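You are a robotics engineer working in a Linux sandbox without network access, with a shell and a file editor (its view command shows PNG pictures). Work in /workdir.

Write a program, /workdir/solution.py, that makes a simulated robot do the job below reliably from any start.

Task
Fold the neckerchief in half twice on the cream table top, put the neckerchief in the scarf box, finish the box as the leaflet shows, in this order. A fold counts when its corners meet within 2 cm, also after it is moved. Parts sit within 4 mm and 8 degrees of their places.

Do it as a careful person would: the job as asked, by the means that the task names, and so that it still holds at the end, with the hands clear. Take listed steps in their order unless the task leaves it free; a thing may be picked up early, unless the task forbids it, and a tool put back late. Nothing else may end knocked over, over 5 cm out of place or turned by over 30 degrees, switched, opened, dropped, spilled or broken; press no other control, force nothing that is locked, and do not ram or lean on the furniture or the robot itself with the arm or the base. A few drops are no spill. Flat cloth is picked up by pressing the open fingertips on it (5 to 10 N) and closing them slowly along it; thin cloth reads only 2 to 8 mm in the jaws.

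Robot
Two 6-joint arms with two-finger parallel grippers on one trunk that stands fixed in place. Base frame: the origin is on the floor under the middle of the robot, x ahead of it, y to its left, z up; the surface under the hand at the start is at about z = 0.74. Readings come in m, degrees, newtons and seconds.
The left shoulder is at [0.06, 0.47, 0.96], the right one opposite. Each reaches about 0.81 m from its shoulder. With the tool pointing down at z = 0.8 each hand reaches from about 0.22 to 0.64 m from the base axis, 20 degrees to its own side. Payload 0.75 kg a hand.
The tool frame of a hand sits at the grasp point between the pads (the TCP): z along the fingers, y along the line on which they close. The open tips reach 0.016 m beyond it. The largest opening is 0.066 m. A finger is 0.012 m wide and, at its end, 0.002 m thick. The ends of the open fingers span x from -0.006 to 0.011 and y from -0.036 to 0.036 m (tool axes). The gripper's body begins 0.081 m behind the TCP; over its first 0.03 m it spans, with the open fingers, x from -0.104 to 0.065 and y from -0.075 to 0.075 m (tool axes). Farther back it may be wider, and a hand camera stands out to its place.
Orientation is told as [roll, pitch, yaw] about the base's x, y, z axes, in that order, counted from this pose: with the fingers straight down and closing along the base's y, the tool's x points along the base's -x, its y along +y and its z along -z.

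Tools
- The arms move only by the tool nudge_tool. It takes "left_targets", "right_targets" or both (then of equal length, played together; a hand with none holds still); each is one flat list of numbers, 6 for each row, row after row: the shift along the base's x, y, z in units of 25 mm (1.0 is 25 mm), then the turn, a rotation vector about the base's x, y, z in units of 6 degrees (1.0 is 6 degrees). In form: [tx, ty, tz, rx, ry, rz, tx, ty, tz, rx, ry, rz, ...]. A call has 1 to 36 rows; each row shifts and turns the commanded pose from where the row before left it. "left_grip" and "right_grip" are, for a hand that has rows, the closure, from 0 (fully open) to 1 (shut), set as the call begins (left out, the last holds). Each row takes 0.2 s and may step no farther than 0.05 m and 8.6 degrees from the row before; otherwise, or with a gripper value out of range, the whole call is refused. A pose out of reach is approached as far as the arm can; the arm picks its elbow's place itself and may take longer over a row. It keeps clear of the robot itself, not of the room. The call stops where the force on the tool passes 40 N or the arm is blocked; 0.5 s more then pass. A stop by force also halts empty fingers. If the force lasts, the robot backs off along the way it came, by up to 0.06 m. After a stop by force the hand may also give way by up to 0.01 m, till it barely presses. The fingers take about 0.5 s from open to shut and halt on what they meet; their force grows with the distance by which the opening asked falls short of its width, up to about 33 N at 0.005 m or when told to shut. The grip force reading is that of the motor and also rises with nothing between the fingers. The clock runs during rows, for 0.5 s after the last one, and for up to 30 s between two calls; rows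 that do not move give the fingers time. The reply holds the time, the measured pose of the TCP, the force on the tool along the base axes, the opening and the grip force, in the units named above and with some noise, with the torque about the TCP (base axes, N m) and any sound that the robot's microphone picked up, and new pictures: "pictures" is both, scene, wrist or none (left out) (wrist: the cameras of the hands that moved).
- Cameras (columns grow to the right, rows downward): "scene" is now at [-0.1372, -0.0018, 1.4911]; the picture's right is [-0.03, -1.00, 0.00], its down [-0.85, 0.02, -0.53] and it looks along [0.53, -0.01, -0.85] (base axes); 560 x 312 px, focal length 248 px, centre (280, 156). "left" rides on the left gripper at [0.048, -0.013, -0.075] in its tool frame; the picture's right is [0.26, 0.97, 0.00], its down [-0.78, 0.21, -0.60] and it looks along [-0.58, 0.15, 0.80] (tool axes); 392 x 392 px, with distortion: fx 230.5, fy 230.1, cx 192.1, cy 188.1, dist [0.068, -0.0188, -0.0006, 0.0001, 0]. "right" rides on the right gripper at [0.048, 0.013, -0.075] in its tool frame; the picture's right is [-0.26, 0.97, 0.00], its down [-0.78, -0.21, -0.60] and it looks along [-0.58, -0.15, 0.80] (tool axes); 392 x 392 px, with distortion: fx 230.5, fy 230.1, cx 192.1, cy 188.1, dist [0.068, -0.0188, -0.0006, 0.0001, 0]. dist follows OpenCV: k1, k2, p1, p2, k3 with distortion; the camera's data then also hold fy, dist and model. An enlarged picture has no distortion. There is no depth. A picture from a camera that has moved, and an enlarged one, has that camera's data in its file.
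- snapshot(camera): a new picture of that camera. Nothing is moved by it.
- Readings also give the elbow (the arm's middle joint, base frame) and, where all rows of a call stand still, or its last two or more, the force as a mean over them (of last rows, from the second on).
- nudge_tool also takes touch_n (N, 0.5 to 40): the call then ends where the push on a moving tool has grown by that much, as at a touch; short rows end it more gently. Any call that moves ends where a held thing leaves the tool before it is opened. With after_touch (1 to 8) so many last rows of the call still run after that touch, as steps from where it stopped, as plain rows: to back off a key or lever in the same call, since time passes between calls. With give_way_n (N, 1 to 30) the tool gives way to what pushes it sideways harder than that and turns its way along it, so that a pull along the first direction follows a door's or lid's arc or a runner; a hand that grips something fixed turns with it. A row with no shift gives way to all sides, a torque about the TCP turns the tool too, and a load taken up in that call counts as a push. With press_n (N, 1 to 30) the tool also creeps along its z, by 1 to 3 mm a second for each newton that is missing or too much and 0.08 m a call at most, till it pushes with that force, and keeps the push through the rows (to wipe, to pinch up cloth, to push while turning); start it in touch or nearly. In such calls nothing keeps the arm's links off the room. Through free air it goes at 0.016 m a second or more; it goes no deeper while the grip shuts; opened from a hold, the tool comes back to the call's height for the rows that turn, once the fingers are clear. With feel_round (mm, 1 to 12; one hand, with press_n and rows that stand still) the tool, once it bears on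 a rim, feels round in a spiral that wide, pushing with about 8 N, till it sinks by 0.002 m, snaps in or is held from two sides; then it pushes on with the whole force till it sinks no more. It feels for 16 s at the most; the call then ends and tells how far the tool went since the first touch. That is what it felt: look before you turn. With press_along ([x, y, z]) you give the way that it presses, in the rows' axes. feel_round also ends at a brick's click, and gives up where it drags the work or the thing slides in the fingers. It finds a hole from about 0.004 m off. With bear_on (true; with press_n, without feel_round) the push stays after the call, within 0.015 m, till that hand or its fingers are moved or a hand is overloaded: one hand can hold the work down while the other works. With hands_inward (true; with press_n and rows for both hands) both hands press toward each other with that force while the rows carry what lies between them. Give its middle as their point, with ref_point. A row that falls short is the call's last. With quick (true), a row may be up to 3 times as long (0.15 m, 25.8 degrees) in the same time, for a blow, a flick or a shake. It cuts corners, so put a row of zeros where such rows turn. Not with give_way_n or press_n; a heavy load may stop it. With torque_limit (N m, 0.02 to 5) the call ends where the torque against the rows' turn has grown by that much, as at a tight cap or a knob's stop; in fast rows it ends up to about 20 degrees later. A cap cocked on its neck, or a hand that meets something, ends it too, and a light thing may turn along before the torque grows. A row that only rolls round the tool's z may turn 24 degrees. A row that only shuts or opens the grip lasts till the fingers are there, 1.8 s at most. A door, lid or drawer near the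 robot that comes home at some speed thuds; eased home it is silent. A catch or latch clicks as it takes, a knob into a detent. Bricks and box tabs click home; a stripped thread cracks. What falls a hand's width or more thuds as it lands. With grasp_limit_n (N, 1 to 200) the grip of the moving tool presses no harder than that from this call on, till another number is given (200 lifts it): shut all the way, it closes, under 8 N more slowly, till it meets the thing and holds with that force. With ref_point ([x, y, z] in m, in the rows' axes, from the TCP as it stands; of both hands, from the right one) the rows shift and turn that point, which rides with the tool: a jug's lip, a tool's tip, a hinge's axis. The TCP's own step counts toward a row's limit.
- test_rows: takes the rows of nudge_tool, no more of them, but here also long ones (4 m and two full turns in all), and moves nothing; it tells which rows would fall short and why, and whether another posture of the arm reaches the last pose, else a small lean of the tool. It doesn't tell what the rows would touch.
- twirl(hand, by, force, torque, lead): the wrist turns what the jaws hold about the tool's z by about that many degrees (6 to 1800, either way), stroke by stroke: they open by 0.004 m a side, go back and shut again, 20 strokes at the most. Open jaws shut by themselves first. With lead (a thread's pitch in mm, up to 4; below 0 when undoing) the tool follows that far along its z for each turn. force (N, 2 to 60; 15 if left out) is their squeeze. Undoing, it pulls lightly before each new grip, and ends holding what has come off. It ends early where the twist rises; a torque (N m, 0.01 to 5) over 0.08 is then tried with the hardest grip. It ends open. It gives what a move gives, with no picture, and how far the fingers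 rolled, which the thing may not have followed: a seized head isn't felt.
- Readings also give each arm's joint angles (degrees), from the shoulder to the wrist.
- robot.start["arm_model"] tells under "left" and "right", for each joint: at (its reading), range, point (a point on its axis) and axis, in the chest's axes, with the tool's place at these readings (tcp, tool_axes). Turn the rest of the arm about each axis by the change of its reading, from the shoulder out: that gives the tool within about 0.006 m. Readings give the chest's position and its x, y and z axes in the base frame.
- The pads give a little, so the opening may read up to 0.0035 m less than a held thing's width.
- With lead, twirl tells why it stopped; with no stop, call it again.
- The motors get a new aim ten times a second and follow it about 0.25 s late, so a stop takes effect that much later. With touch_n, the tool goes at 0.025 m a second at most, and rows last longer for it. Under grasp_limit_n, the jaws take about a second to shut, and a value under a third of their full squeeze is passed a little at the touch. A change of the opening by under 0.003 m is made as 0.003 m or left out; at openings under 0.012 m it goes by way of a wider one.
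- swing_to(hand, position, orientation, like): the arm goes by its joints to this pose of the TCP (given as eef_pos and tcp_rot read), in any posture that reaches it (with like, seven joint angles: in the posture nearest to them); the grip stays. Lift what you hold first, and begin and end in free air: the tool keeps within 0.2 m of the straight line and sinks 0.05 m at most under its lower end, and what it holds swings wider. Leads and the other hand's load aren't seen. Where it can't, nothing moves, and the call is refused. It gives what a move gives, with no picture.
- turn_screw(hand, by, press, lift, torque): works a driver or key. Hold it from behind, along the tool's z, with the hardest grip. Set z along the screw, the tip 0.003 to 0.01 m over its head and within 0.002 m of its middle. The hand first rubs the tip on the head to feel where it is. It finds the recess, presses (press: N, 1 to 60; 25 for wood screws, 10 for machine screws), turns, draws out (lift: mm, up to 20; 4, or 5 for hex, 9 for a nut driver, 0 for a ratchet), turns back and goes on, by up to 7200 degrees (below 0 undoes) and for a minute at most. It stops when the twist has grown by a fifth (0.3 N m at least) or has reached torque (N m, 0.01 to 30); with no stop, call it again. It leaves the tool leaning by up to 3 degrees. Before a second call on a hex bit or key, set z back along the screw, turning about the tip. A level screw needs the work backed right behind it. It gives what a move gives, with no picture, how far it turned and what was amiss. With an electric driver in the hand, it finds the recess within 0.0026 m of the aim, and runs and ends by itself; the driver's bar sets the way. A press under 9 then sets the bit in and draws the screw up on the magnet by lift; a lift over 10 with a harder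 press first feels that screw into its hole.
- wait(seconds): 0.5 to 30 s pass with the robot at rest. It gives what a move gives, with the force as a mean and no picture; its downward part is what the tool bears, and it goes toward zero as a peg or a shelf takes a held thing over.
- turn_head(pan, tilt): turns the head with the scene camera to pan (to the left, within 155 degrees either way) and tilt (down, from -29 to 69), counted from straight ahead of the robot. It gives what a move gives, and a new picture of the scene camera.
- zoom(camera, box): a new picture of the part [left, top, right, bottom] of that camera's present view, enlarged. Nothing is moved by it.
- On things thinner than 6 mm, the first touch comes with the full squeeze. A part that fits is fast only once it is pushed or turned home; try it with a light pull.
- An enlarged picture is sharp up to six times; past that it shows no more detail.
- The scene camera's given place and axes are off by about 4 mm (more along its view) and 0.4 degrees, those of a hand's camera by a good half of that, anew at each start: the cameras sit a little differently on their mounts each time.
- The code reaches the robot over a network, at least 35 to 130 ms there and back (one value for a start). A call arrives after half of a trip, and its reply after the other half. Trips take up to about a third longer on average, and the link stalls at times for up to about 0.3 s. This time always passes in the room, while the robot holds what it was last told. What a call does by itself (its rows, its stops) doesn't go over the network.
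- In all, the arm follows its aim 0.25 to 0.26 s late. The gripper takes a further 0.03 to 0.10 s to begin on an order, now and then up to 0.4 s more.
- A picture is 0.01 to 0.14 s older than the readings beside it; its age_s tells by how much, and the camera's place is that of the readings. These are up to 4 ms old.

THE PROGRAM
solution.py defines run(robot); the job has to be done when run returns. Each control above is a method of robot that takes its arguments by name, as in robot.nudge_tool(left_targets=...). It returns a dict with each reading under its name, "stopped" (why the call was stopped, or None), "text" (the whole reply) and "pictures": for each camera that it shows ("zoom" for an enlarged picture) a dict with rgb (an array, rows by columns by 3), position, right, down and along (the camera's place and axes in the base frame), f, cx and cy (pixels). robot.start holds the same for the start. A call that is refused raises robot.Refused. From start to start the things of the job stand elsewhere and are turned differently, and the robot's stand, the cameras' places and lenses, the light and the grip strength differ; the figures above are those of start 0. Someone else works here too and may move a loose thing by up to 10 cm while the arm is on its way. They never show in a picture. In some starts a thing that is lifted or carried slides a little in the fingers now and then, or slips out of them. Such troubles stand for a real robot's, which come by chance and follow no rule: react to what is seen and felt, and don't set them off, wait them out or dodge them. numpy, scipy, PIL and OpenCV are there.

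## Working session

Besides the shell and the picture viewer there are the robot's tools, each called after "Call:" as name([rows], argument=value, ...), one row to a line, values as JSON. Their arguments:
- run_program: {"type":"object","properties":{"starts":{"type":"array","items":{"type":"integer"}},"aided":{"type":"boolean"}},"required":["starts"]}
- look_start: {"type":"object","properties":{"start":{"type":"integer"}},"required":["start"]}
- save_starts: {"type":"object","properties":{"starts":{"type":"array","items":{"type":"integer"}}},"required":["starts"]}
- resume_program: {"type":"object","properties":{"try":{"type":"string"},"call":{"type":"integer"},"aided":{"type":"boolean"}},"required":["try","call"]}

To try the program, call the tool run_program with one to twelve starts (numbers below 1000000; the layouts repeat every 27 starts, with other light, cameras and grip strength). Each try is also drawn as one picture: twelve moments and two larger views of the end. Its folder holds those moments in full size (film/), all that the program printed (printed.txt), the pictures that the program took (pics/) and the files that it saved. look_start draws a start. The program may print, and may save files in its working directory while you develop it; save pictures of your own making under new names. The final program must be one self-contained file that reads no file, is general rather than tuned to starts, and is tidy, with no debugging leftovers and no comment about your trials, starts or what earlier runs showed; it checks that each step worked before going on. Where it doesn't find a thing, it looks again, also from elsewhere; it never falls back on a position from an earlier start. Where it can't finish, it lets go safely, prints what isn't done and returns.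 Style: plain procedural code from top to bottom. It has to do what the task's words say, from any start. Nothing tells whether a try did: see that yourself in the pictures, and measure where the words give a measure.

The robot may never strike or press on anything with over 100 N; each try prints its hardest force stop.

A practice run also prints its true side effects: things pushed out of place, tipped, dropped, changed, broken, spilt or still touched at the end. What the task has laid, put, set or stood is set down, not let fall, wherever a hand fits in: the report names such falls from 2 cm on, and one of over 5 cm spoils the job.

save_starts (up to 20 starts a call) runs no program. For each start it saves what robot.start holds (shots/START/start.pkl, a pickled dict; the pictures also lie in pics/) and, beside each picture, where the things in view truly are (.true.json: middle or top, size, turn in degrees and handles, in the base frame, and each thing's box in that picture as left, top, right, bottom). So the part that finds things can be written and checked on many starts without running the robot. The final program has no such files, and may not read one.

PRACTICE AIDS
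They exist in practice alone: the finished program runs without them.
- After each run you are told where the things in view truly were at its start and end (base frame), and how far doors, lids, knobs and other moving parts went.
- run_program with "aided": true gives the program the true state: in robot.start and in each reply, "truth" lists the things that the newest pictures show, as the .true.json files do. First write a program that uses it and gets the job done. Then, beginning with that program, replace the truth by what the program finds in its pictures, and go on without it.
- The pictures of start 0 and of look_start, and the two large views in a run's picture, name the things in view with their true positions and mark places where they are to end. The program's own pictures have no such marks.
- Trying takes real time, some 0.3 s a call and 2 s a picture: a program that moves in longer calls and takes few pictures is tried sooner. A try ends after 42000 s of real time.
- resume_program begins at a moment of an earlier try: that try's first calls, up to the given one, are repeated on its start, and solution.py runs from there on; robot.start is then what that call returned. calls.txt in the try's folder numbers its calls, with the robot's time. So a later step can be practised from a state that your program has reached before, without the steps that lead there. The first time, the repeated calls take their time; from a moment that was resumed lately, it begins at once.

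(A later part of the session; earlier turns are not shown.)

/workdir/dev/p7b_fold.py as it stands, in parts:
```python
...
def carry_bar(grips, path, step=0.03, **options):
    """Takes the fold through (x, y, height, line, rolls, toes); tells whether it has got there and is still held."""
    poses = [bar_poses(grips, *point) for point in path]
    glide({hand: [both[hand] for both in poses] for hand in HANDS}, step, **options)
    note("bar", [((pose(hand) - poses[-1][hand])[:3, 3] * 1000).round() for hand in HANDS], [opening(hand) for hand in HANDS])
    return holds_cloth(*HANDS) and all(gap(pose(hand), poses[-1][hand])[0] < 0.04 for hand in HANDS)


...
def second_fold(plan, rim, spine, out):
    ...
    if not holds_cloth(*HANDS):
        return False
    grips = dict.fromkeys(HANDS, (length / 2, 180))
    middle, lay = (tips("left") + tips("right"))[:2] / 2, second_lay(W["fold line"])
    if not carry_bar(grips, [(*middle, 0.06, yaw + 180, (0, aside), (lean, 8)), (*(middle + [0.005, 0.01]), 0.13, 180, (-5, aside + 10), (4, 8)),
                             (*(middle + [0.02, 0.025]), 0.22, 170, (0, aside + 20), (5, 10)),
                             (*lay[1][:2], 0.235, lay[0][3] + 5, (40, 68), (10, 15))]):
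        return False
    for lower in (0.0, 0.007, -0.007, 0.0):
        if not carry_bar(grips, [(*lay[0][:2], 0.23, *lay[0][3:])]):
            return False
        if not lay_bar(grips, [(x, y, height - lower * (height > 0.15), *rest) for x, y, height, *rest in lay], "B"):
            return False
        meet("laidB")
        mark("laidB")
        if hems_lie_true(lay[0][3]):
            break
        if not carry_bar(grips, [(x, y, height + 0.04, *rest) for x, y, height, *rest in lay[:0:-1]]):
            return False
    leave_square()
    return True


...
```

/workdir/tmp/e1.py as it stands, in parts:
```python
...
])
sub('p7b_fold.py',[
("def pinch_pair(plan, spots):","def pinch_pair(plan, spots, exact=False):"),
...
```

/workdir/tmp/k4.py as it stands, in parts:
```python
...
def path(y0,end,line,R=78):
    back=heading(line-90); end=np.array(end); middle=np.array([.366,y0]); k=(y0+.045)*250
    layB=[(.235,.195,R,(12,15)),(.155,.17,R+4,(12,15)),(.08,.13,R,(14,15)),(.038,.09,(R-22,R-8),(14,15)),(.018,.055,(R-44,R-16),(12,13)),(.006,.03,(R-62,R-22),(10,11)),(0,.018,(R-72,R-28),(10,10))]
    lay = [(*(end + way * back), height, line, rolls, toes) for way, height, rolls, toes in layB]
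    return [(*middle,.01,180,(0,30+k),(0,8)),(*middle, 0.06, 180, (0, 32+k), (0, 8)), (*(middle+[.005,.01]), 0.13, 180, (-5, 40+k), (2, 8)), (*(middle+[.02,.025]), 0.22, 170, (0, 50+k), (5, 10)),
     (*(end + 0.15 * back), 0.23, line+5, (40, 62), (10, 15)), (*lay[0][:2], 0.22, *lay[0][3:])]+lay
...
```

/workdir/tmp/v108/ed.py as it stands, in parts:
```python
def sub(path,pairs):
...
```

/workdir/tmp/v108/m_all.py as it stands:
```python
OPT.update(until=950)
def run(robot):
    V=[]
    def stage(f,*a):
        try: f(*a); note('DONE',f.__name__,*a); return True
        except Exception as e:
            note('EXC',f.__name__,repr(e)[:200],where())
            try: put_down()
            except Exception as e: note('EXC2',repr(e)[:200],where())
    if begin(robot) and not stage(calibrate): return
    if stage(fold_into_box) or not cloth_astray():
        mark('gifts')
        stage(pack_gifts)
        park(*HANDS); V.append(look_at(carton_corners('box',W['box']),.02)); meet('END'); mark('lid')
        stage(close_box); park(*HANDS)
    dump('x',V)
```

```bash
cd /workdir; cat dev/p7_cloth.py
```

```text
# ---------------------------------------------------------------- holding the cloth

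CLOTH_SQUEEZE = 7
PINCH_SPAN = 0.045
ONE_LAYER = 0.0026                          # a pinched single layer reads less than this
CORNER_HOLD = np.array([0.031, 0.015])      # along the edge on which the jaws close, and in from it


def holds_cloth(*hands):
    return all(opening(hand) > 0.0012 for hand in hands)


def pinch_choice(hand, xy, way, wish=None):
    """(cost, yaw, lean) of the easiest pinch at xy that closes along `way`; the cost is infinite if there is none."""
    best = (np.inf, 0.0, 0.0)
    out, blocks = outward(hand, xy), np.vstack([[PLATE], carton_blocks("box"), carton_blocks("lid")])
    for yaw in (out + wrap(bearing(way) + side - out) for side in (90, -90)):
        ahead = 1 if abs(yaw - out) < 90 else -1
        for lean in np.array([0, 6, 12, -8, 18, 24, -16, 30, 36]) * ahead:
            T = tool_pose(above(xy, 0.0), yaw, lean)
            if clearance(gripper_points(T, PINCH_SPAN), blocks) > 0.008 and reaches(hand, T, shifted(T, UP * 0.08)):
                best = min(best, (abs(lean) / 15 + abs(yaw - (out if wish is None else wish)) / 90, yaw, lean))
                break
    return best


def hover(spots, aside=0.0):
    """Brings the open hands over their spots (xy, yaw, lean), each from its own side, and has their cameras look."""
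    goals = {hand: tool_pose(above(xy, 0.075), yaw, lean) for hand, (xy, yaw, lean) in spots.items()}
    if aside:
        swing({hand: shifted(T, [0, aside * SIDE[hand], 0.03]) for hand, T in goals.items()})
    swing(goals, grips={hand: JAWS for hand in spots}, rest=2, pictures="wrist")


def close_look(hand, plan, xy, radius=0.09):
    """Where the hand's picture shows the bit of cloth that the plan has at xy; None if it is no longer there."""
    view = hand_view(hand)
    close = cloth_plan(view, xy - 0.12, xy + 0.12)
    points = xy + patch((-radius, radius), (-radius, radius))
    points = points[np.linalg.norm(points - xy, axis=1) < radius]
    shift = np.zeros(2)
    for blur in (0.005, 0.002):
        due = plan_at(plan, points, blur)[0]

        def misses(shift):
            ink, seen = plan_at(close, points + shift, blur)
            return (ink - seen * due) / max(np.linalg.norm(seen * due), 1e-3)
        shift = least_squares(lambda shift: np.r_[misses(shift), 10 * shift], shift, x_scale=1e-3, max_nfev=12).x
    note("close look", hand, shift * 1000, "%.2f" % (misses(shift) ** 2).sum())
    dump("close_" + hand, (view, plan["view"], xy))
    return xy + shift if (misses(shift) ** 2).sum() < 0.6 and np.linalg.norm(shift) < 0.012 else None


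def come_down(goals, span):
    """Lowers the hands to their goals in steps that never go back up, so that the joints' friction keeps its way."""
    for attempt in range(3):
        glide({hand: [shifted(T, UP * 0.04)] for hand, T in goals.items()}, step=0.02, grips=span if isinstance(span, dict) else dict.fromkeys(goals, span))
        for room in (0.029, 0.021, 0.015, 0.01, 0.006, 0.003):
            glide({hand: [shifted(T, UP * min(room, pose(hand)[2, 3] - T[2, 3] - 0.0015))] for hand, T in goals.items()}, step=0.015)
        note("down", [(pose(hand) - T)[:3, 3] * 1000 for hand, T in goals.items()])
        if all(abs((pose(hand) - T)[:2, 3] @ T[:2, 1]) < 0.002 for hand, T in goals.items()):
            break


def press_on(spots, high=0.0, span=PINCH_SPAN, force=7):
    """Presses the open fingertips evenly on the cloth at each spot (xy, yaw, lean)."""
    come_down({hand: tool_pose(above(xy, 0.002 + high), yaw, lean) for hand, (xy, yaw, lean) in spots.items()}, span)
    still(spots, 8, press_n=force, press_along=[0, 0, -1])
    level = {hand: np.r_[0, 0, 0, np.cross(UP, pose(hand)[:3, 1]) * pose(hand)[2, 1]] for hand in spots}
    nudge({hand: [row] + [np.zeros(6)] * 3 for hand, row in level.items()}, press_n=force, press_along=[0, 0, -1])
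    note("pressed", [(tips(hand) - above(spots[hand][0], 0)) * 1000 for hand in spots])
    peek("pressed", spots)


def press_true(spots, high):
    """Presses on the cloth, and once more with a better aim where a hand has slid along the line on which it closes."""
    aims = dict(spots)
    for _ in range(3):
        press_on(aims, high)
        ways = {hand: heading(yaw + 90) for hand, (_, yaw, _) in aims.items()}
        slid = {hand: (tips(hand)[:2] - spots[hand][0]) @ way for hand, way in ways.items()}
        aims = {hand: (xy - slid[hand] * ways[hand], *grip) for hand, (xy, *grip) in aims.items() if abs(slid[hand]) > 0.0032}
        if not aims:
            return


def gather(hands, force=7):
    """Shuts the pressing fingers slowly."""
    still(hands, 10, {hand: 0 for hand in hands}, press_n=force, press_along=[0, 0, -1], grasp_limit_n=CLOTH_SQUEEZE)
    stuck = [hand for hand in hands if opening(hand) > 0.0055]
    if stuck:
        note("stuck", [opening(hand) for hand in hands])
        still(stuck, 5, dict.fromkeys(stuck, 0), press_n=force, grasp_limit_n=CLOTH_SQUEEZE + 2)
    note("pinched", [(hand, opening(hand)) for hand in hands])
    peek("pinched", hands)


def pinch(spots, high=0.0, exact=False):
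    """Pinches the cloth at each spot (xy, yaw, lean) and lifts a little; tells whether the hands have it."""
    (press_true if exact else press_on)(spots, high)
    gather(list(spots))
    lift(spots, 0.04)
    note("lifted", [opening(hand) for hand in spots])
    return holds_cloth(*spots) and all(opening(hand) < 0.007 for hand in spots)


def leaning_poses(hand, points, sag=0.025):
    """Tool poses for (x, y, height, yaw) of the fingertips, leaning outward as far as the reach asks for."""
    leans = [0]
    for *xy, height, yaw in points:
        out = outward(hand, xy)             # the motors' aim lies above and beyond the sagging hand
        poses = ((lean, tool_pose(above(xy, height), yaw, lean, out)) for lean in range(max(leans[-1] - 8, 0), 110, 4))
        leans.append(next((lean for lean, T in poses if reaches(hand, T, shifted(T, sag * np.r_[heading(out) / 2, 1]), margin=5)), None))
        if leans[-1] is None:
            raise Trouble(f"the {hand} arm cannot carry the cloth to {np.round([*xy, height], 2)}")
    leans, steps = np.array(leans[1:]), np.arange(len(points))
    leans = (leans - 6 * abs(steps[:, None] - steps)).max(1)
    leans = np.convolve(np.pad(leans, 1, "edge"), [0.25, 0.5, 0.25], "valid")
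    return [tool_pose(above(xy, height), yaw, lean, outward(hand, xy)) for (*xy, height, yaw), lean in zip(points, leans)]


def haul(paths, brisk=False, **options):
    """Takes the fingertips through (x, y, height, yaw), in one quick row each if brisk; tells whether they have got there
    with the cloth."""
    points = {hand: [np.r_[tips(hand) - UP * W["table"], yaw_of(hand)]] for hand in paths}
    for goals in zip(*paths.values()):
        count = 3 if brisk else 1 + int(max(max(dist(points[hand][-1][:3], goal[:3]) / 0.03, abs(points[hand][-1][3] - goal[3]) / 6)
                                            for hand, goal in zip(paths, goals)))
        for hand, goal in zip(paths, goals):
            points[hand] += list(np.linspace(points[hand][-1], goal, count + 1)[1:])
    for hand, way in points.items():        # the wrist does not roll all the way round
        for point in way[1:]:
            point[3] = np.clip(point[3], outward(hand, point) - 160, outward(hand, point) + 160)
    begun = 1
    for sag in (0.025, 0.055):              # an arm that has fallen short goes on with more lean
        poses = {hand: leaning_poses(hand, way[begun:], sag) for hand, way in points.items()}
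        if brisk:
            glide({hand: way[2::3] for hand, way in poses.items()}, 0.148, 24.0, quick=True, **options)
        else:
            glide(poses, 0.046, **options)
        left = sum(np.linalg.norm(np.array(way)[:, :3] + UP * W["table"] - tips(hand), axis=1) for hand, way in points.items())
        note("haul", [((tips(hand) - above(way[-1], way[-1][2])) * 1000).round() for hand, way in points.items()], [opening(hand) for hand in paths])
        if left[-1] < 0.04 * len(paths) or brisk or W["reply"]["stopped"] or not holds_cloth(*paths):
            break
        begun = max(int(left.argmin()), 1)
    return holds_cloth(*paths) and left[-1] < 0.05 * len(paths)


def haul_both(path, half, yaws, **options):
    """Takes both hands, `half` to either side of the cloth's middle line, through (x, height)."""
    return haul({hand: [(x, cloth_middle() + SIDE[hand] * half, height, yaws[hand]) for x, height in path] for hand in HANDS},
                **options)


def let_go(*hands):
    """Opens the hands and draws them back from the cloth."""
    still(hands, 3, dict.fromkeys(hands, 0.035))
    glide({hand: [shifted(pose(hand), -0.07 * pose(hand)[:3, 2])] for hand in hands}, step=0.015)


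def put_down():
    """Lays what the hands still hold of the cloth on the middle of the table, and parks them."""
    holding = [hand for hand in HANDS if holds_cloth(hand) and opening(hand) < 0.015 and tips(hand)[2] > W["table"] + 0.05]
    for hand in HANDS:
        if hand not in holding and tips(hand)[2] < W["table"] + 0.06:
            still([hand], 3, {hand: max(opening(hand), 0.035)})
    park(*(hand for hand in HANDS if hand not in holding))
    if holding:
        half = min(dist(tips("left"), tips("right")) / 2, 0.15) if len(holding) == 2 else 0.05
        try:
            haul({hand: [(x, cloth_middle() + SIDE[hand] * half, height, np.clip(yaw_of(hand), -135, 135))
                         for x, height in ((0.36, np.clip(tips(hand)[2] - W["table"], 0.15, 0.3)), (0.46, 0.04))] for hand in holding})
        finally:
            let_go(*holding)
            park(*holding)


# ---------------------------------------------------------------- spreading the cloth

def hold_on(hand, sheet, u, doubt):
    """A hold on the sheet's first edge, at the length u along it."""
    xy, corner = on_sheet(sheet, (u, CORNER_HOLD[1])), bool(u < CLOTH / 2)
    inward = bearing(unit(sheet[2]) + corner * unit(sheet[1]))
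    cost, yaw, lean = pinch_choice(hand, xy, sheet[1], inward + SIDE[hand] * 40)
    return {"hand": hand, "spot": (xy, yaw, lean), "corner": corner, "cost": cost + doubt,
            "twist": SIDE[hand] * 40 + wrap(yaw - inward - SIDE[hand] * 40)}


def corner_holds(hand, plan, sheets):
    """Holds at flat corners, closing along each sheet's first edge."""
    near = patch((0.006, 0.065), (0.006, 0.03))
    return [hold_on(hand, sheet, CORNER_HOLD[0], 4 * (print_misses(plan, sheet, near, 0.002) ** 2).sum()) for sheet in sheets]


def single_holds(hands, plan, worth, borders=True):
    """Holds on a single layer, the best first. worth(xy) tells how well a place suits; below zero it does not."""
    corners = [way for sheet, _ in find_corners(plan, 0.42) if worth(sheet[0]) > 0 for way in (sheet, flipped(sheet))]
    edges = [(sheet, 3 + 8 * miss - worth(xy)) for sheet, miss in (find_borders(plan) if borders else [])
             for xy in [on_sheet(sheet, (CLOTH / 2, 0))] if worth(xy) > 0]
    holds = [hold for hand in hands for hold in corner_holds(hand, plan, corners)]
    holds += [hold_on(hand, sheet, CLOTH / 2, doubt) for hand in hands for sheet, doubt in sorted(edges, key=lambda edge: edge[1])[:12]]
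    return sorted((hold for hold in holds if hold["cost"] < np.inf), key=lambda hold: hold["cost"])


def take_hold(plan, hold, thickest=ONE_LAYER):
    """Pinches the cloth at a hold; lets go again if more than one layer has come along."""
    hand, (xy, yaw, lean) = hold["hand"], hold["spot"]
    dump("tip", (plan["view"], [], hold["spot"]))
    note("HOLD", hand, "corner" * hold["corner"], xy, "%.0f %.0f cost %.1f twist %.0f" % (yaw, lean, hold["cost"], hold["twist"]))
    hover({hand: hold["spot"]})
    xy = close_look(hand, plan, xy, 0.04)
    if xy is not None and pinch({hand: (xy, yaw, lean)}, 0.002) and opening(hand) < thickest:
        return True
    if xy is not None:
        lift([hand], -0.025)
        let_go(hand)
    park(hand)
    return False


def table_end():
    """An x at which cloth hangs down in front of the table. Drawn up over the edge from there, it cannot tuck under."""
    return 0.175 + ahead()


def trail_tip(hold, turned, lower):
    """Lets the cloth hang from one hold and draws it onto the table, so that its farthest corner trails. Gives the way to that."""
    hand, side = hold["hand"], SIDE[hold["hand"]]
    start, end = np.array([table_end(), -side * 0.07]), np.array([0.59 + ahead(), side * 0.19])
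    yaw = hold["twist"] - side * (148 - turned)
    up = [(*tips(hand)[:2], 0.3, yaw_of(hand)), (0.3, -side * 0.02, 0.55, yaw), (*start, 0.55, yaw)]
    over = [(*start, 0.4 - lower, yaw), (*(start + end) / 2, 0.37 - lower, yaw), (*end, 0.27 - lower, yaw)]
    return unit(start - end) if haul({hand: up}, rest=5) and haul({hand: over}, rest=1) else None


def on_corner(hold):
    """Whether a hand has a corner and nothing else."""
    return hold["corner"] and opening(hold["hand"]) < ONE_LAYER


def trail_corner(holds, half):
    """Lets the cloth hang from two holds and draws it onto the table. Gives the plan and the holds on corners that trail
    there, the best first: those next to a corner that is held."""
    yaws = {hand: hold["twist"] - SIDE[hand] * 90 for hand, hold in holds.items()}
    near = table_end()
    if not haul_both([(0.42, 0.3), (0.3, 0.44), (near, 0.44)], half, yaws, rest=5):
        return None, []
    oc("hang0")
    if not haul_both([(near, 0.22), (near + 0.2, 0.19), (near + 0.42, 0.07)], half, yaws, rest=1):
        return None, []
    plan = see_cloth()
    dump("trail", plan["view"])
    meet("TRAILED")
    sheets, found = [way for sheet, _ in find_corners(plan, 0.42) for way in (sheet, flipped(sheet))], []
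    keepers = [hand for hand in HANDS if on_corner(holds[hand])]
    for keeper in keepers or HANDS:
        for sheet in sheets:
            way = tips(keeper)[:2] - sheet[0]
            if 0.25 < np.linalg.norm(way) < 0.4 and unit(way) @ unit(sheet[1]) > 0.9 or not keepers and way[0] > 0.15:
                along, across = corner_holds(OTHER[keeper], plan, [sheet, flipped(sheet)])
                found += [{**along, "last": bool(keepers)}, {**across, "last": bool(keepers), "cost": across["cost"] + 2}]
    return plan, sorted((hold for hold in found if hold["cost"] < np.inf), key=lambda hold: hold["cost"])


def hang_by_two_corners(plan, attempt):
    """From any heap: gets a corner into each hand, two that are neighbours. Gives the holds, or None.

    Hung from a point of its edge, the cloth ends in a corner; hung from that point and that corner, in a neighbour of it.
    """
    middle = np.median(W["cloth"], axis=0)
    choices = single_holds(HANDS, plan, lambda xy: 10 * dist(xy, middle))
    choices = [hold for k, hold in enumerate(choices) if all(dist(hold["spot"][0], other["spot"][0]) > 0.025 for other in choices[:k])]
    if attempt % 4 >= min(len(choices) + 1, 3) or not choices:
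        return fetch_cloth(attempt // 2)
    kept, new, lower = choices[attempt % 4 % len(choices)], None, 0.0
    if not take_hold(plan, kept, 0.003 + 0.001 * (attempt % 4)):
        return None
    for turned in (0, 50, -40, 90, 0, 50):
        if new is None:
            way = trail_tip(kept, turned, lower)
            if way is None:
                return None
            plan = see_cloth()
            dump("trail", plan["view"])
            meet("TRAILED")
            last = ((plan["low"] + cloth_outline(plan)[0] * plan["cell"]) @ way).max()
            if last - tips(kept["hand"])[:2] @ way < 0.2:
                lower = min(lower + 0.1, 0.2)
            choices = single_holds([OTHER[kept["hand"]]], plan, lambda xy: 20 * (xy @ way - last + 0.1), on_corner(kept) or turned == 90)
            if not choices or not take_hold(plan, choices[0]):
                continue
            new = choices[0]
        mark("PC")
        holds = {hold["hand"]: hold for hold in (kept, new)}
        half = dist(tips("left"), tips("right")) / 2
        plan, choices = trail_corner(holds, half)
        if not choices and holds_cloth(*HANDS):
            plan, choices = trail_corner(holds, half - 0.03)
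        if not holds_cloth(*HANDS):
            return None
        free = choices[0]["hand"] if choices else (kept if on_corner(new) else new)["hand"]
        kept, new, lower = holds[OTHER[free]], None, 0.0
        let_go(free)
        if choices and take_hold(plan, choices[0]):
            new = choices[0]
            if new["last"]:
                return {hold["hand"]: hold for hold in (kept, new)}
        else:
            park(free)
    return None


def pull_taut(most):
    """Takes the hands apart up to this distance, but gives way as soon as the cloth holds them back. Gives half the distance."""
    def apart(step):
        nudge({hand: [[0, SIDE[hand] * step / 2, 0, 0, 0, 0], np.zeros(6)] for hand in HANDS})
        return tips("left")[1] - tips("right")[1]
    widths = [apart(0.012)]
    while widths[-1] < most - 0.008 and len(widths) < 12:
        widths.append(apart(0.012))
        if widths[-1] - widths[-2] < 0.006:
            widths.append(apart(-0.026))
            break
    note("taut", np.array(widths) * 1000)
    return widths[-1] / 2


# The x and the height of the hands. The first way begins with a level run, so that the hem trails when it lands and does not tuck under.
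LAY_TOWARD = [(0.655, 0.412), (0.517, 0.392), (0.455, 0.29), (0.41, 0.155), (0.315, 0.068), (0.262, 0.018)]
LAY_AWAY = [(0.175, 0.29), (0.3, 0.27), (0.45, 0.2), (0.56, 0.11), (0.617, 0.05), (0.635, 0.028)]


def far_corners_clean(plan, corners):
    """Whether both corners that point away from the robot lie flat to their very tips."""
    outline, clean = plan["low"] + cloth_outline(plan)[0] * plan["cell"], 0
    for sheet, miss in corners:
        inward, near = unit(sheet[1] + sheet[2]), outline[np.linalg.norm(outline - sheet[0], axis=1) < 0.06]
        short = ((near - sheet[0]) @ inward).min(initial=0.06)
        note("CORNER", sheet[0], "%.2f %.0f" % (miss, short * 1000))
        clean += inward[0] < -0.3 and miss < 0.125 and short < 0.012
    return clean >= 2


def lay_flat(length, yaws, toward):
    """Lets the cloth hang taut from two holds on one edge, `length` apart at the most, and lays it out.

    The cloth has to trail on the side on which it leaves the fingers, toward the robot or away, or the held hem ends rolled over.
    """
    x = np.clip((tips("left")[0] + tips("right")[0]) / 2, 0.36, 0.48)
    if not haul_both([(x, 0.15), (x, 0.39)], length / 2 - 0.045, yaws):
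        return
    half = pull_taut(length)
    reach = shoulder("left")[0] + np.sqrt(0.7 ** 2 - (shoulder("left")[1] + abs(cloth_middle()) - half) ** 2)
    path = [(min(x + ahead(), reach), height) for x, height in (LAY_TOWARD if toward else LAY_AWAY)]
    if not toward:
        if haul_both([(0.3, 0.47), (table_end(), 0.47)], half, yaws, rest=6) and haul_both(path, half, yaws, rest=2):
            let_go(*HANDS)
        return
    for way_up in ([], [(0.42, 0.3), (0.5, 0.42)], [(0.36, 0.3), (0.42, 0.45), (0.58, 0.44)]):
        if not haul_both(way_up + path[:1], half, yaws, rest=10):
            return
        oc("hang1")
        if not haul_both(path[1:], half, yaws, brisk=True, rest=2):
            return
        plan = see_cloth()
        dump("laid", plan["view"]); meet("LAID")  # DEV
        W["curled"] = not far_corners_clean(plan, find_corners(plan, 0.3))
        if not W["curled"]:
            break
    let_go(*HANDS)
```

```bash
cd /workdir; cat dev/p7c_job.py dev/m_all.py dev/p8_dev.py dev/x_util.py dev/mock.py tmp/us.py
```

```text
# ---------------------------------------------------------------- the neckerchief, from the heap into the box

def edge_holds(plan, corner, corners):
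    """Where the edge that begins at a flat corner can be pinched: (length from the corner, sheet)."""
    holds = [(CORNER_HOLD[0], corner)] + follow_edge(plan, corner)
    for other in corners:
        way = unit(other[0] - corner[0])
        if 0.3 < dist(other[0], corner[0]) < 0.41 and other[2] @ corner[2] > 0.5 and min(corner[1] @ way, -other[1] @ way) > 0.8:
            return holds + [(CLOTH - CORNER_HOLD[0], np.array([on_sheet(other, (CLOTH, 0)), -other[1], other[2]]))]
    return holds


def edge_pair(plan, corners):
    """Pinches (xy, yaw, lean) for both hands on one edge, as far apart as can be, with the length of edge between them
    and the way in which the cloth lies from it; None if there are none."""
    ways, best = [way for sheet in corners for way in (sheet, flipped(sheet))], (0.2, None)
    for corner in ways:
        holds = edge_holds(plan, corner, ways)
        if holds[-1][0] - holds[0][0] < best[0]:
            continue
        pinches = {hand: [(u, xy, *pinch_choice(hand, xy, sheet[1], wrap(bearing(sheet[1]) - 90, 180)))
                          for u, sheet in holds for xy in [on_sheet(sheet, (u, CORNER_HOLD[1]))]] for hand in HANDS}
        for u, left, cost, *left_grip in pinches["left"]:
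            for v, right, more, *right_grip in pinches["right"]:
                score = abs(u - v) - 0.008 * (cost + more) + 0.03 * (unit(left - right)[1] - 1)
                if score > best[0] and left[1] > right[1] and dist(left, right) > 0.19:
                    best = score, ({"left": (left, *left_grip), "right": (right, *right_grip)}, abs(u - v), corner[2])
    return best[1]


def spread_by_edge(plan, spots, length, inward):
    if pinch_pair(plan, spots):
        line = bearing(spots["left"][0] - spots["right"][0])
        yaws = {hand: 180 * round((yaw + 90 - line) / 180) for hand, (_, yaw, _) in spots.items()}
        note("edge pair", length, line, yaws)
        lay_flat(length + 0.01, yaws, inward @ heading(line - 90) > 0)


def spread_from_heap(plan, attempt):
    holds = hang_by_two_corners(plan, attempt)
    if holds is not None:
        lay_flat(CLOTH - 0.052, {hand: hold["twist"] - SIDE[hand] * 45 for hand, hold in holds.items()}, True)


def cloth_astray():
    """Whether much of the cloth lies on the box or the lid, or away from the middle of the table."""
    cartons = np.vstack([carton_blocks(name) for name in SHAPES])
    return len(W["cloth"]) > 0 and np.mean([abs(xy[1] - cloth_middle()) > 0.3 or xy[0] > 0.7 or clearance([above(xy, 0.0)], cartons) < 0
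                                            for xy in W["cloth"]]) > 0.3


def fetch_cloth(attempt):
    """Pinches the cloth where it lies, clear of the box's walls, and lifts it to the middle of the table."""
    middle, box = np.median(W["cloth"], axis=0), flat_frame(W["box"])
    hand = "right" if middle[1] < cloth_middle() else "left"
    in_box = np.abs(apply(np.linalg.inv(box), np.c_[W["cloth"], np.zeros(len(W["cloth"]))])[:, :2] - [-0.029, 0]).max(1) < 0.085
    for k in np.argsort(np.linalg.norm(W["cloth"] - middle, axis=1))[attempt % 3:]:
        xy, way = W["cloth"][k], W["box"][2] + 45 * (attempt % 4 // 2) + 90 * (attempt % 2)
        cost, yaw, lean = (0, wrap(way, 180), 0) if in_box[k] and hand == "right" else pinch_choice(hand, xy, heading(way))
        if cost < 3:
            hover({hand: (xy, yaw, lean)})
            if pinch({hand: (xy, yaw, lean)}, 0.008):
                haul({hand: [(*xy, 0.25, yaw), (*(xy + unit(shoulder(hand)[:2] - xy) * 0.05), 0.42, yaw),
                             (0.36, cloth_middle() + SIDE[hand] * 0.1, 0.4, outward(hand, (0.36, 0)))]})
            return


def fold_point(plan, sheets, i):
    """Where the i-th line of nodes goes round the fold, and how much longer the print makes the half under it."""
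    j = max(j for k, j in sheets if k == i and j < 3)
    inner = on_sheet(sheets[i, j], NODES[[i, j]])
    rest = cloth_ends(plan, inner, sheets[i, j][2])
    point = inner + unit(sheets[i, j][2]) * rest
    return point, CLOTH - NODES[j] - rest - dist(point, on_sheet(sheets[i, 0], (NODES[i], 0)))


def read_fold(plan, edges):
    """Of a cloth that is well folded once: the middles of its open edge and of its fold, and the way from the fold to
    that edge. Otherwise None."""
    for edge in edges:
        if all(node in edge for node in ((0, 0), (3, 0), (6, 0), (3, 2))) and edge[3, 0][2][0] < -0.9 and 0.45 < share_covered(plan) < 0.58:
            for i, u, side in ((0, 0, -1), (6, CLOTH, 1)):
                sheet = edge[i, 0]
                corner, out, aside = on_sheet(sheet, (u, 0)), -sheet[2], side * sheet[1]
                step, shear, longer = overhang(plan, corner, out, aside), overhang(plan, corner, aside, out), fold_point(plan, edge, i)[1]
                note("ONCE", np.array([step, shear, longer]) * 1000)
                if not (-0.002 < step < 0.013 and shear < 0.01 and -0.005 < longer < 0.026):
                    return None
            sheet = edge_middle(plan, edge)
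            return on_sheet(sheet, (CLOTH / 2, 0)), fold_point(plan, edge, 3)[0], heading(bearing(sheet[1] * np.sign(sheet[1][1])) - 90)
    return None


def read_square(plan, sheets):
    """Of a cloth that is well folded twice: its sheets, told so that v runs toward the last fold. Otherwise None."""
    if not all(node in sheets for node in ((0, 0), (0, 1), (1, 0), (1, 1))) or not 0.21 < share_covered(plan) < 0.31:
        return None
    turned = {(j, i): flipped(sheet) for (i, j), sheet in sheets.items()}
    sheets, turned = sorted((sheets, turned), key=lambda told: told[1, 1][2] @ heading(40))
    corner, u, v = sheets[0, 0]
    juts = overhang(plan, corner, -u, v), overhang(plan, corner, -v, u)
    longer = fold_point(plan, sheets, 1)[1], fold_point(plan, turned, 1)[1]
    note("TWICE", np.array([*juts, *longer]) * 1000, share_covered(plan))
    return sheets if max(juts) < 0.0135 and juts[1] > 0 and -0.015 < longer[0] < 0.022 and -0.014 < longer[1] < 0.026 else None


def box_square(plan, sheets, attempt):
    """Takes the square next to its closed corner, which stands a little off the table, and draws it into the box."""
    sheet = sheets.get((2, 2), sheets[1, 1])
    inner = on_sheet(sheet, (CLOTH / 2 - (0.031, 0.019, 0.049)[attempt % 3], 0.15))
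    target = inner + unit(sheet[2]) * (cloth_ends(plan, inner, sheet[2]) - 0.014)
    box = locate_carton("box")[0]
    W["box"] = W["box"] if box is None else box
    if scoop(target, bearing(-sheet[1] - sheet[2])):
        draw_into_box(bearing(on_sheet(sheet, (CLOTH / 4, CLOTH / 4)) - target))


def cloth_boxed():
    """Whether the cloth lies folded in its compartment."""
    inside = [clearance([above(xy, 0.0)], carton_blocks("box")) < 0 for xy in W["cloth"]]
    square = square_in_box() if np.sum(inside) > 0.6 * len(inside) else None
    if square is None:
        return False
    meet("BOXED")
    shift, turned = square
    return CLOTH / 4 * abs(heading(turned)).sum() + abs(shift @ flat_frame(W["box"])[:2, :2]).max() < COMPARTMENT_HALF + 0.035


def next_step(attempt, done):
    """Looks at the cloth and gives what comes next for it: a function and its arguments. `done` lists the earlier steps."""
    def fresh(step, times=2):
        return done[-times:] != [step] * times
    if cloth_astray():
        return fetch_cloth, attempt
    plan = see_cloth()
    found = find_corners(plan, 0.4)
    corners = [sheet for sheet, _ in found]
    edges = by_edges(flat_part(plan, corners))
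    note("NODES", len(corners), len(edges[0]))
    true_state(plan)  # DEV
    square = read_square(plan, edges[0]) if fresh(box_square, 4) else None
    if square is not None:
        return box_square, plan, square, done.count(box_square)
    fold = read_fold(plan, edges) if fresh(second_fold) else None
    if fold is not None:
        return second_fold, plan, *fold
    # The far corners of the spread cloth stay outside as they are. One that laying has not flattened must go elsewhere.
    spread = len(edges[0]) >= (40 if done[-1:] == [spread_by_edge] else 44)
    curled, weary = W.pop("curled", False) and spread, done.count(spread_from_heap) + done.count(spread_by_edge) > 7
    spots = middle_spots(plan, edges) if fresh(first_fold) and spread and (far_corners_clean(plan, found) or weary) else None
    if spots is not None:
        return first_fold, plan, spots
    pair = edge_pair(plan, corners) if fresh(spread_by_edge, 3) and not curled else None
    if pair is not None:
        return spread_by_edge, plan, *pair
    return spread_from_heap, plan, [step is spread_from_heap for step in [None, *done][::-1]].index(False)


def fold_into_box():
    done = []
    for attempt in range(40):
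        try:
            clear_the_table()
            mark("look")
            if cloth_boxed():
                return
            step, *arguments = next_step(attempt, done)
            if W["reply"]["time_s"] > OPT["until"] or len(done) >= OPT["steps"]: break  # DEV
            done.append(step)
            note("STEP", step.__name__)
            step(*arguments)
        except (Trouble, W["robot"].Refused) as trouble:
            note("TROUBLE", trouble, where())
            unload()
        put_down()
    raise Trouble("the neckerchief is not folded and in the box")
OPT.update(until=1000,steps=30,gifts=760)
def run(robot):
    V=[]
    def stage(f,*a):
        try: f(*a); note('DONE',f.__name__,*a); return True
        except Exception as e:
            note('EXC',f.__name__,repr(e)[:200],where())
            try: put_down()
            except Exception as e: note('EXC2',repr(e)[:200],where())
    if begin(robot) and not stage(calibrate): return
    if stage(fold_into_box) and W['reply']['time_s']<OPT['gifts']:
        mark('gifts')
        stage(pack_gifts)
        park(*HANDS); V.append(look_at(carton_corners('box',W['box']),.02)); meet('END'); mark('lid')
        stage(close_box); park(*HANDS)
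    dump('x',V)
    if 'MOCK' not in globals(): W['robot'].turn_head(pan=0,tilt=-25)


# ======== development only
import pickle, base64, zlib, time
np.set_printoptions(precision=3, suppress=True, linewidth=200)
LOG = open("log.txt", "w")
CALLS = [0]; CPU = [0]
def note(*a):
    print("%.0f #%d" % (W["reply"]["time_s"], CALLS[0]), *a, file=LOG, flush=True)
class Tap:
    def __init__(self, robot): self._r = robot; self.start = robot.start; self.Refused = robot.Refused
    def __getattr__(self, name):
        def call(**kw):
            cpu = time.process_time() - CPU[0]; r = getattr(self._r, name)(**kw); CALLS[0] += 1; CPU[0] = time.process_time()
            if kw.get('quick'): note('quick rows', len(kw.get('left_targets', kw.get('right_targets'))) // 6, 'took %.2f cpu %.2f' % (r['time_s'] - W['reply']['time_s'], cpu))
            if r.get("truth"):
                for t in r["truth"]: TRUTH[t["name"] + ("" if "centre" in t else " top")] = t
            if r.get("stopped") and "as much as was asked" not in r["stopped"] or "short" in r["text"]:
                note("!!", name, r.get("stopped"), [l for l in r["text"].split("\n") if "short" in l])
            for l in r["text"].split("\n"):
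                if "sound" in l or "hear" in l: note("~~", l)
            return r
        return call
TRUTH = {}
def mark(name):
    if "MOCK" in globals(): return
    pickle.dump(({k: v for k, v in W.items() if k != "robot" and isinstance(k, str)}, CALLS[0]), open("mark_%03d_%s.pkl" % (CALLS[0], name), "wb"))
    note("MARK", name, CALLS[0])
def dump(name, obj):
    pickle.dump((obj, {k: v for k, v in W.items() if k != "robot" and isinstance(k, str)}, dict(TRUTH)), open("%03d_%s.pkl" % (CALLS[0], name), "wb"))
def begin(robot):
    if STATE:
        st = robot.start
        key = min(STATE, key=lambda k: abs(k[-1] - st.get("time_s", k[-1])) + (np.abs(np.array(k[:-1]) - st["left_joint angles"]).sum() if "left_joint angles" in st else 0))
        state, n = pickle.loads(zlib.decompress(base64.b64decode(STATE[key])))
        W.update(state); W["robot"] = Tap(robot); CALLS[0] = n; W["reply"]["pictures"] = {}
        if "left_eef_pos" in robot.start: W["reply"] = robot.start
        note("resumed", n, list(st)[:6]); look()
        return False
    W.update(robot=Tap(robot), reply=robot.start, table=0.74, scene={"mount": np.eye(4)})
    load_arms(robot.start)
    return True
def oc(tag=''):
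    look()
    if 'neckerchief' not in TRUTH: return None
    t=TRUTH['neckerchief']; note(tag,np.array(t['own_corners']).ravel(),t['lies_open']); return np.array(t['own_corners'])
def st(tag,h):
    r=W['reply']; note(tag,tips(h),r[h+'_ft_force'],r[h+'_grip_width'],r[h+'_gripper_force'])
PEEK=[0]
def peek(tag,hands):
    if PEEK[0]:
        for h in hands: dump("peek_%s_%s"%(tag,h),hand_view(h))
def meet(tag):
    c=oc(tag)
    if c is not None:
        d=sorted((round(1000*dist(c[i],c[j])),i,j) for i in range(4) for j in range(i)); note(tag,'MEET',d[:2],'max',d[-1][0])
    return c
OFFSET={'left':0,'right':0}
def hanging(tag):
    c=oc()
    if c is None: return
    for h in HANDS:
        t=tips(h); k=np.argsort(abs(c[:,1]-t[1]))[:2]; note(tag,h,k,[(c[i]-t)*1000 for i in sorted(k)])
OPT={}
import os
def pick(options):
    k=len(os.listdir('/workdir/runs')); note('PICK',k,options[k%len(options)]); return options[k%len(options)]
C0=[None]
def drawn(tag):
    c=oc()
    if c is not None and C0[0] is not None: note('DRAWN',tag,((c-C0[0])[:,1]*1000).round())
SHOTS=[]
def where():
    import traceback, sys
    return '<'.join(f.name for f in traceback.extract_tb(sys.exc_info()[2])[::-1])
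def true_state(plan):
    c=meet('STATE'); dump('state',plan['view'])
    if c is None: return 'open'
    d=sorted(dist(c[i],c[j]) for i in range(4) for j in range(i))
    if d[-1]<.02: return 'twice'
    o=TRUTH['neckerchief']['lies_open']
    if d[1]<.02 and .34<d[2] and d[-1]<.42 and .42<o<.58: return 'once'
    return 'open'
def zone(V, c=(.42, 0), b=.25): V.append(look_at([above(c, 0)], b))
def brief(tag,h,t0):
    r=W['reply']
    note(tag,'dt %.1f'%(r['time_s']-t0),'z %.4f'%tips(h)[2],'tilt %.1f %.1f'%tuple(np.degrees(pose(h)[2,[1,0]])),'fz',r[h+'_ft_force'][2],'w',r[h+'_grip_width'],'F',r[h+'_gripper_force'])
def crop(v): return {'rgb':cv2.resize(v['rgb'][10:290,56:336],(312,312))}
def guarded(f):
    def run(robot):
        V=[]; begin(robot)
        try: f(V)
        except Exception as e:
            import traceback; note('EXC',' | '.join(l.strip() for l in traceback.format_exc().split('\n') if '~' not in l and '^' not in l)[-420:])
        dump('x',V)
    return run
"""dry run: python3 dev/mock.py mark.pkl  (runs solution.py on an ideal kinematic robot; pictures are stale)"""
import sys,os,pickle,glob; import numpy as np
os.makedirs('/workdir/tmp/mock',exist_ok=True); f=os.path.abspath(sys.argv[1]); os.chdir('/workdir/tmp/mock')
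G={}; exec(compile(open('/workdir/solution.py').read(),'solution.py','exec'),G); W=G['W']
s,n=pickle.load(open(f,'rb')); R=G['Rotation']
def pic(v):
    T=v['given']; return dict(rgb=v['rgb'],position=T[:3,3],right=T[:3,0],down=T[:3,1],along=T[:3,2],f=v['f'][0],cx=v['centre'][0],cy=v['centre'][1])
P=pic(s['overview'])
class Mock:
    class Refused(Exception): pass
    def __init__(m): m.start=dict(s['reply'],pictures={}); m.r=m.start
    def out(m,**p): m.r=dict(m.r,stopped=None,text='',truth=None,pictures=p); return m.r
    def snapshot(m,camera): return m.out(**{camera:P})
    def zoom(m,camera,box): return m.out(zoom=P)
    def wait(m,seconds): return m.out()
    def nudge_tool(m,**k):
        r=m.r=dict(m.r)
        for h in G['HANDS']:
            if h+'_targets' not in k: continue
            rows=np.reshape(k[h+'_targets'],(-1,6)); lim=3 if k.get('quick') else 1
            assert len(rows)<=36 and np.linalg.norm(rows[:,:3],axis=1).max()<=2*lim and np.linalg.norm(rows[:,3:],axis=1).max()<=1.433*lim,('refused',np.abs(rows).max(0))
            q=G['read_joints'](h,r); T=G['chain'](h,q)[0]; T[:3,3]=T[:3,3]; d=np.array(r[h+'_eef_pos'])-T[:3,3]; qs=[q]
            for row in rows:
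                T=G['frame'](T[:3,3]+row[:3]*.025,G['turn'](np.radians(6*row[3:]))@T[:3,:3])
                for j in (0,):
                    q2=G['solve_arm'](h,W[h]['base']@T,q,-5)
                if q2 is None: print('MOCK short row',h,T[:3,3]); break
                q=q2; qs.append(q)
            jump=np.degrees(np.abs(np.diff(qs,axis=0))).max(0) if len(qs)>1 else 0
            if np.max(jump)>25 or len(sys.argv)>2 and np.max(jump)>1: print('MOCK',G['CALLS'][0],h,'rows',len(rows),'q',np.degrees(q).round(),'step',np.round(jump))
            T=G['chain'](h,q)[0]; a=list(r[h+'_joint angles'])
            for i,j in enumerate(G['JOINTS']): a[j]=float(np.degrees(q[i]))
            r[h+'_joint angles']=a; r[h+'_eef_pos']=T[:3,3]+d*0; r[h+'_tcp_rot']=R.from_matrix(T[:3,:3]@G['FINGERS_DOWN']).as_euler('xyz',degrees=True)
            if h+'_grip' in k: r[h+'_grip_width']=max(.066*(1-k[h+'_grip']),.0032)
        return m.out(**({'left':P,'right':P} if k.get('pictures') else {}))
G['MOCK']=True; G['OPT']['steps']=1; G['run'](Mock()); L=open('log.txt').read()
print(L[L.index('EXC'):][-600:] if 'EXC' in L else 'ok')
import sys,glob,re
for d in sorted(glob.glob('/workdir/runs/%s_start*'%sys.argv[1]),key=lambda d:int(d.split('start')[1])):
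    if len(sys.argv)>2 and d.split('start')[1] not in sys.argv[2:]: continue
    out=[]
    for l in open(d+'/log.txt'):
        p=l.split()
        if len(p)<3: continue
        k=p[2]
        if k=='STEP': out.append('\n   %s %s %s'%(p[0],p[1],p[3].replace('spread_','').upper()))
        elif k=='NODES': out.append('n%s/%s'%(p[3],p[4]))
        elif k=='HOLD': out.append(p[3][0]+('C' if p[4]=='corner' else 'b'))
        elif k=='lifted': out.append('w'+'/'.join('%d'%round(float(x)*1e4) for x in re.findall(r'[\d.]+',' '.join(p[3:]))))
        elif k=='TRAILED' and p[3]!='MEET': out.append('~')
        elif k=='MARK' and p[3]=='PC': out.append('PC')
        elif k=='taut': out.append('t%d'%float(re.findall(r'[\d.]+',l)[-1]))
        elif k=='edge': out.append('len%.2f'%float(p[4]))
        elif k in('TROUBLE','EXC') and 'not folded' not in l: out.append('!'+' '.join(p[3:])[:90])
        elif k=='!!': out.append('!!'+('slip' if 'left the tool' in l else 'force' if 'force' in l else 'short' if 'short' in l else ' '.join(p[3:])[:40]))
        elif k=='close' and p[3]=='look' and float(p[-1])>=.6: out.append('cl%s'%p[-1])
        elif k in('laidA','laidB','BOXED','END') and p[3]=='MEET':
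            n=re.findall(r'\((\d+),',l); out.append('%s[%s]'%(k,'/'.join(n) if k=='laidA' else p[-1]))
        elif k=='STATE' and p[3]=='MEET':
            n=re.findall(r'\((\d+),',l)
            if int(n[1])<50: out.append('S[%s/%s]'%('/'.join(n),p[-1]))
        elif k in('ONCE','TWICE'): out.append(k+str([round(float(x)) for x in re.findall(r'-?[\d.]+(?:e[+-]\d+)?|inf',l.split('[')[1].split(']')[0].replace('inf','999'))]).replace(' ',''))
        elif k=='LAID' and p[3]!='MEET': out.append('L')
        elif k=='CORNER' and float(re.findall(r'-?[\d.]+',l.split('[')[1])[0])>.5: out.append('c%s/%s'%(p[-2][1:],p[-1]))
        elif k=='HEMS': out.append('H'+'/'.join(x if x=='none' else '%.0f'%float(x) for x in p[3:]))
        elif k=='step': out.append('s%.0f'%float(p[3])+str([round(float(x)) for x in l.split('[')[1].split(']')[0].split()]).replace(' ',''))
        elif k=='DONE' and p[3]!='calibrate': out.append('DONE:'+p[3])
    print(d.split('/')[-1],' '.join(out))
```

```bash
cd /workdir; cat > tmp/e.py <<'EOF'
import sys; sys.path.insert(0,'dev')
from ed import sub
sub('p7b_fold.py',[('''    for lower in (0.0, 0.007, -0.007, 0.0):
        if not carry_bar(grips, [(*lay[0][:2], 0.23, *lay[0][3:])]):
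            return False
''','''    way_up = []
    for lower in (0.0, 0.007, -0.007, 0.0):
        if not carry_bar(grips, way_up + [(*lay[0][:2], 0.23, *lay[0][3:])]):
            return False
'''),('''        if not carry_bar(grips, [(x, y, height + 0.04, *rest) for x, y, height, *rest in lay[:0:-1]]):
            return False
''','''        way_up = [(x, y, height + 0.04, *rest) for x, y, height, *rest in lay[:0:-1]]
''')])
EOF
cat dev/ed.py; python3 tmp/e.py; grep -n "way_up" dev/p7b_fold.py; ls runs/105_start*/mark_* | head -60
```

```text
def sub(path,pairs):
    path='/workdir/dev/'+path; s=open(path).read()
    for a,b in pairs:
        if isinstance(a,tuple):
            i=s.index(a[0]); j=s.index(a[1],i) if a[1] else len(s); s=s[:i]+b+s[j:]
        else:
            assert a in s,a; s=s.replace(a,b)
    open(path,'w').write(s)
197:    way_up = []
199:        if not carry_bar(grips, way_up + [(*lay[0][:2], 0.23, *lay[0][3:])]):
207:        way_up = [(x, y, height + 0.04, *rest) for x, y, height, *rest in lay[:0:-1]]
runs/105_start10/mark_133_look.pkl
runs/105_start10/mark_156_look.pkl
runs/105_start10/mark_187_PC.pkl
runs/105_start10/mark_233_hang1.pkl
runs/105_start10/mark_241_look.pkl
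runs/105_start10/mark_264_look.pkl
runs/105_start12/mark_144_look.pkl
runs/105_start12/mark_175_PC.pkl
runs/105_start12/mark_205_hang1.pkl
runs/105_start12/mark_215_look.pkl
runs/105_start12/mark_239_hangA.pkl
runs/105_start12/mark_251_look.pkl
runs/105_start12/mark_272_look.pkl
runs/105_start13/mark_165_look.pkl
runs/105_start13/mark_203_PC.pkl
runs/105_start13/mark_240_hang1.pkl
runs/105_start13/mark_250_look.pkl
runs/105_start13/mark_275_hang1.pkl
runs/105_start13/mark_285_look.pkl
runs/105_start13/mark_302_hangA.pkl
runs/105_start13/mark_314_look.pkl
runs/105_start14/mark_163_look.pkl
runs/105_start14/mark_194_PC.pkl
runs/105_start14/mark_255_PC.pkl
runs/105_start14/mark_286_hang1.pkl
runs/105_start14/mark_296_look.pkl
runs/105_start14/mark_327_hangA.pkl
runs/105_start14/mark_339_look.pkl
runs/105_start14/mark_365_hang1.pkl
runs/105_start14/mark_375_look.pkl
runs/105_start15/mark_113_look.pkl
runs/105_start15/mark_143_PC.pkl
runs/105_start15/mark_175_hang1.pkl
runs/105_start15/mark_197_look.pkl
runs/105_start15/mark_214_hangA.pkl
runs/105_start15/mark_226_look.pkl
runs/105_start15/mark_253_heldB.pkl
runs/105_start15/mark_256_hangB.pkl
runs/105_start15/mark_258_laidB.pkl
runs/105_start15/mark_270_look.pkl
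runs/105_start16/mark_133_look.pkl
runs/105_start16/mark_173_PC.pkl
runs/105_start16/mark_204_hang1.pkl
runs/105_start16/mark_212_look.pkl
runs/105_start16/mark_236_hang1.pkl
runs/105_start16/mark_244_look.pkl
runs/105_start16/mark_275_hangA.pkl
runs/105_start16/mark_285_look.pkl
runs/105_start17/mark_144_look.pkl
runs/105_start17/mark_176_PC.pkl
runs/105_start17/mark_212_PC.pkl
runs/105_start17/mark_241_PC.pkl
runs/105_start17/mark_272_hang1.pkl
runs/105_start17/mark_282_look.pkl
runs/105_start17/mark_306_hangA.pkl
runs/105_start17/mark_318_look.pkl
runs/105_start17/mark_362_heldB.pkl
runs/105_start17/mark_365_hangB.pkl
runs/105_start17/mark_367_laidB.pkl
runs/105_start17/mark_379_look.pkl
```

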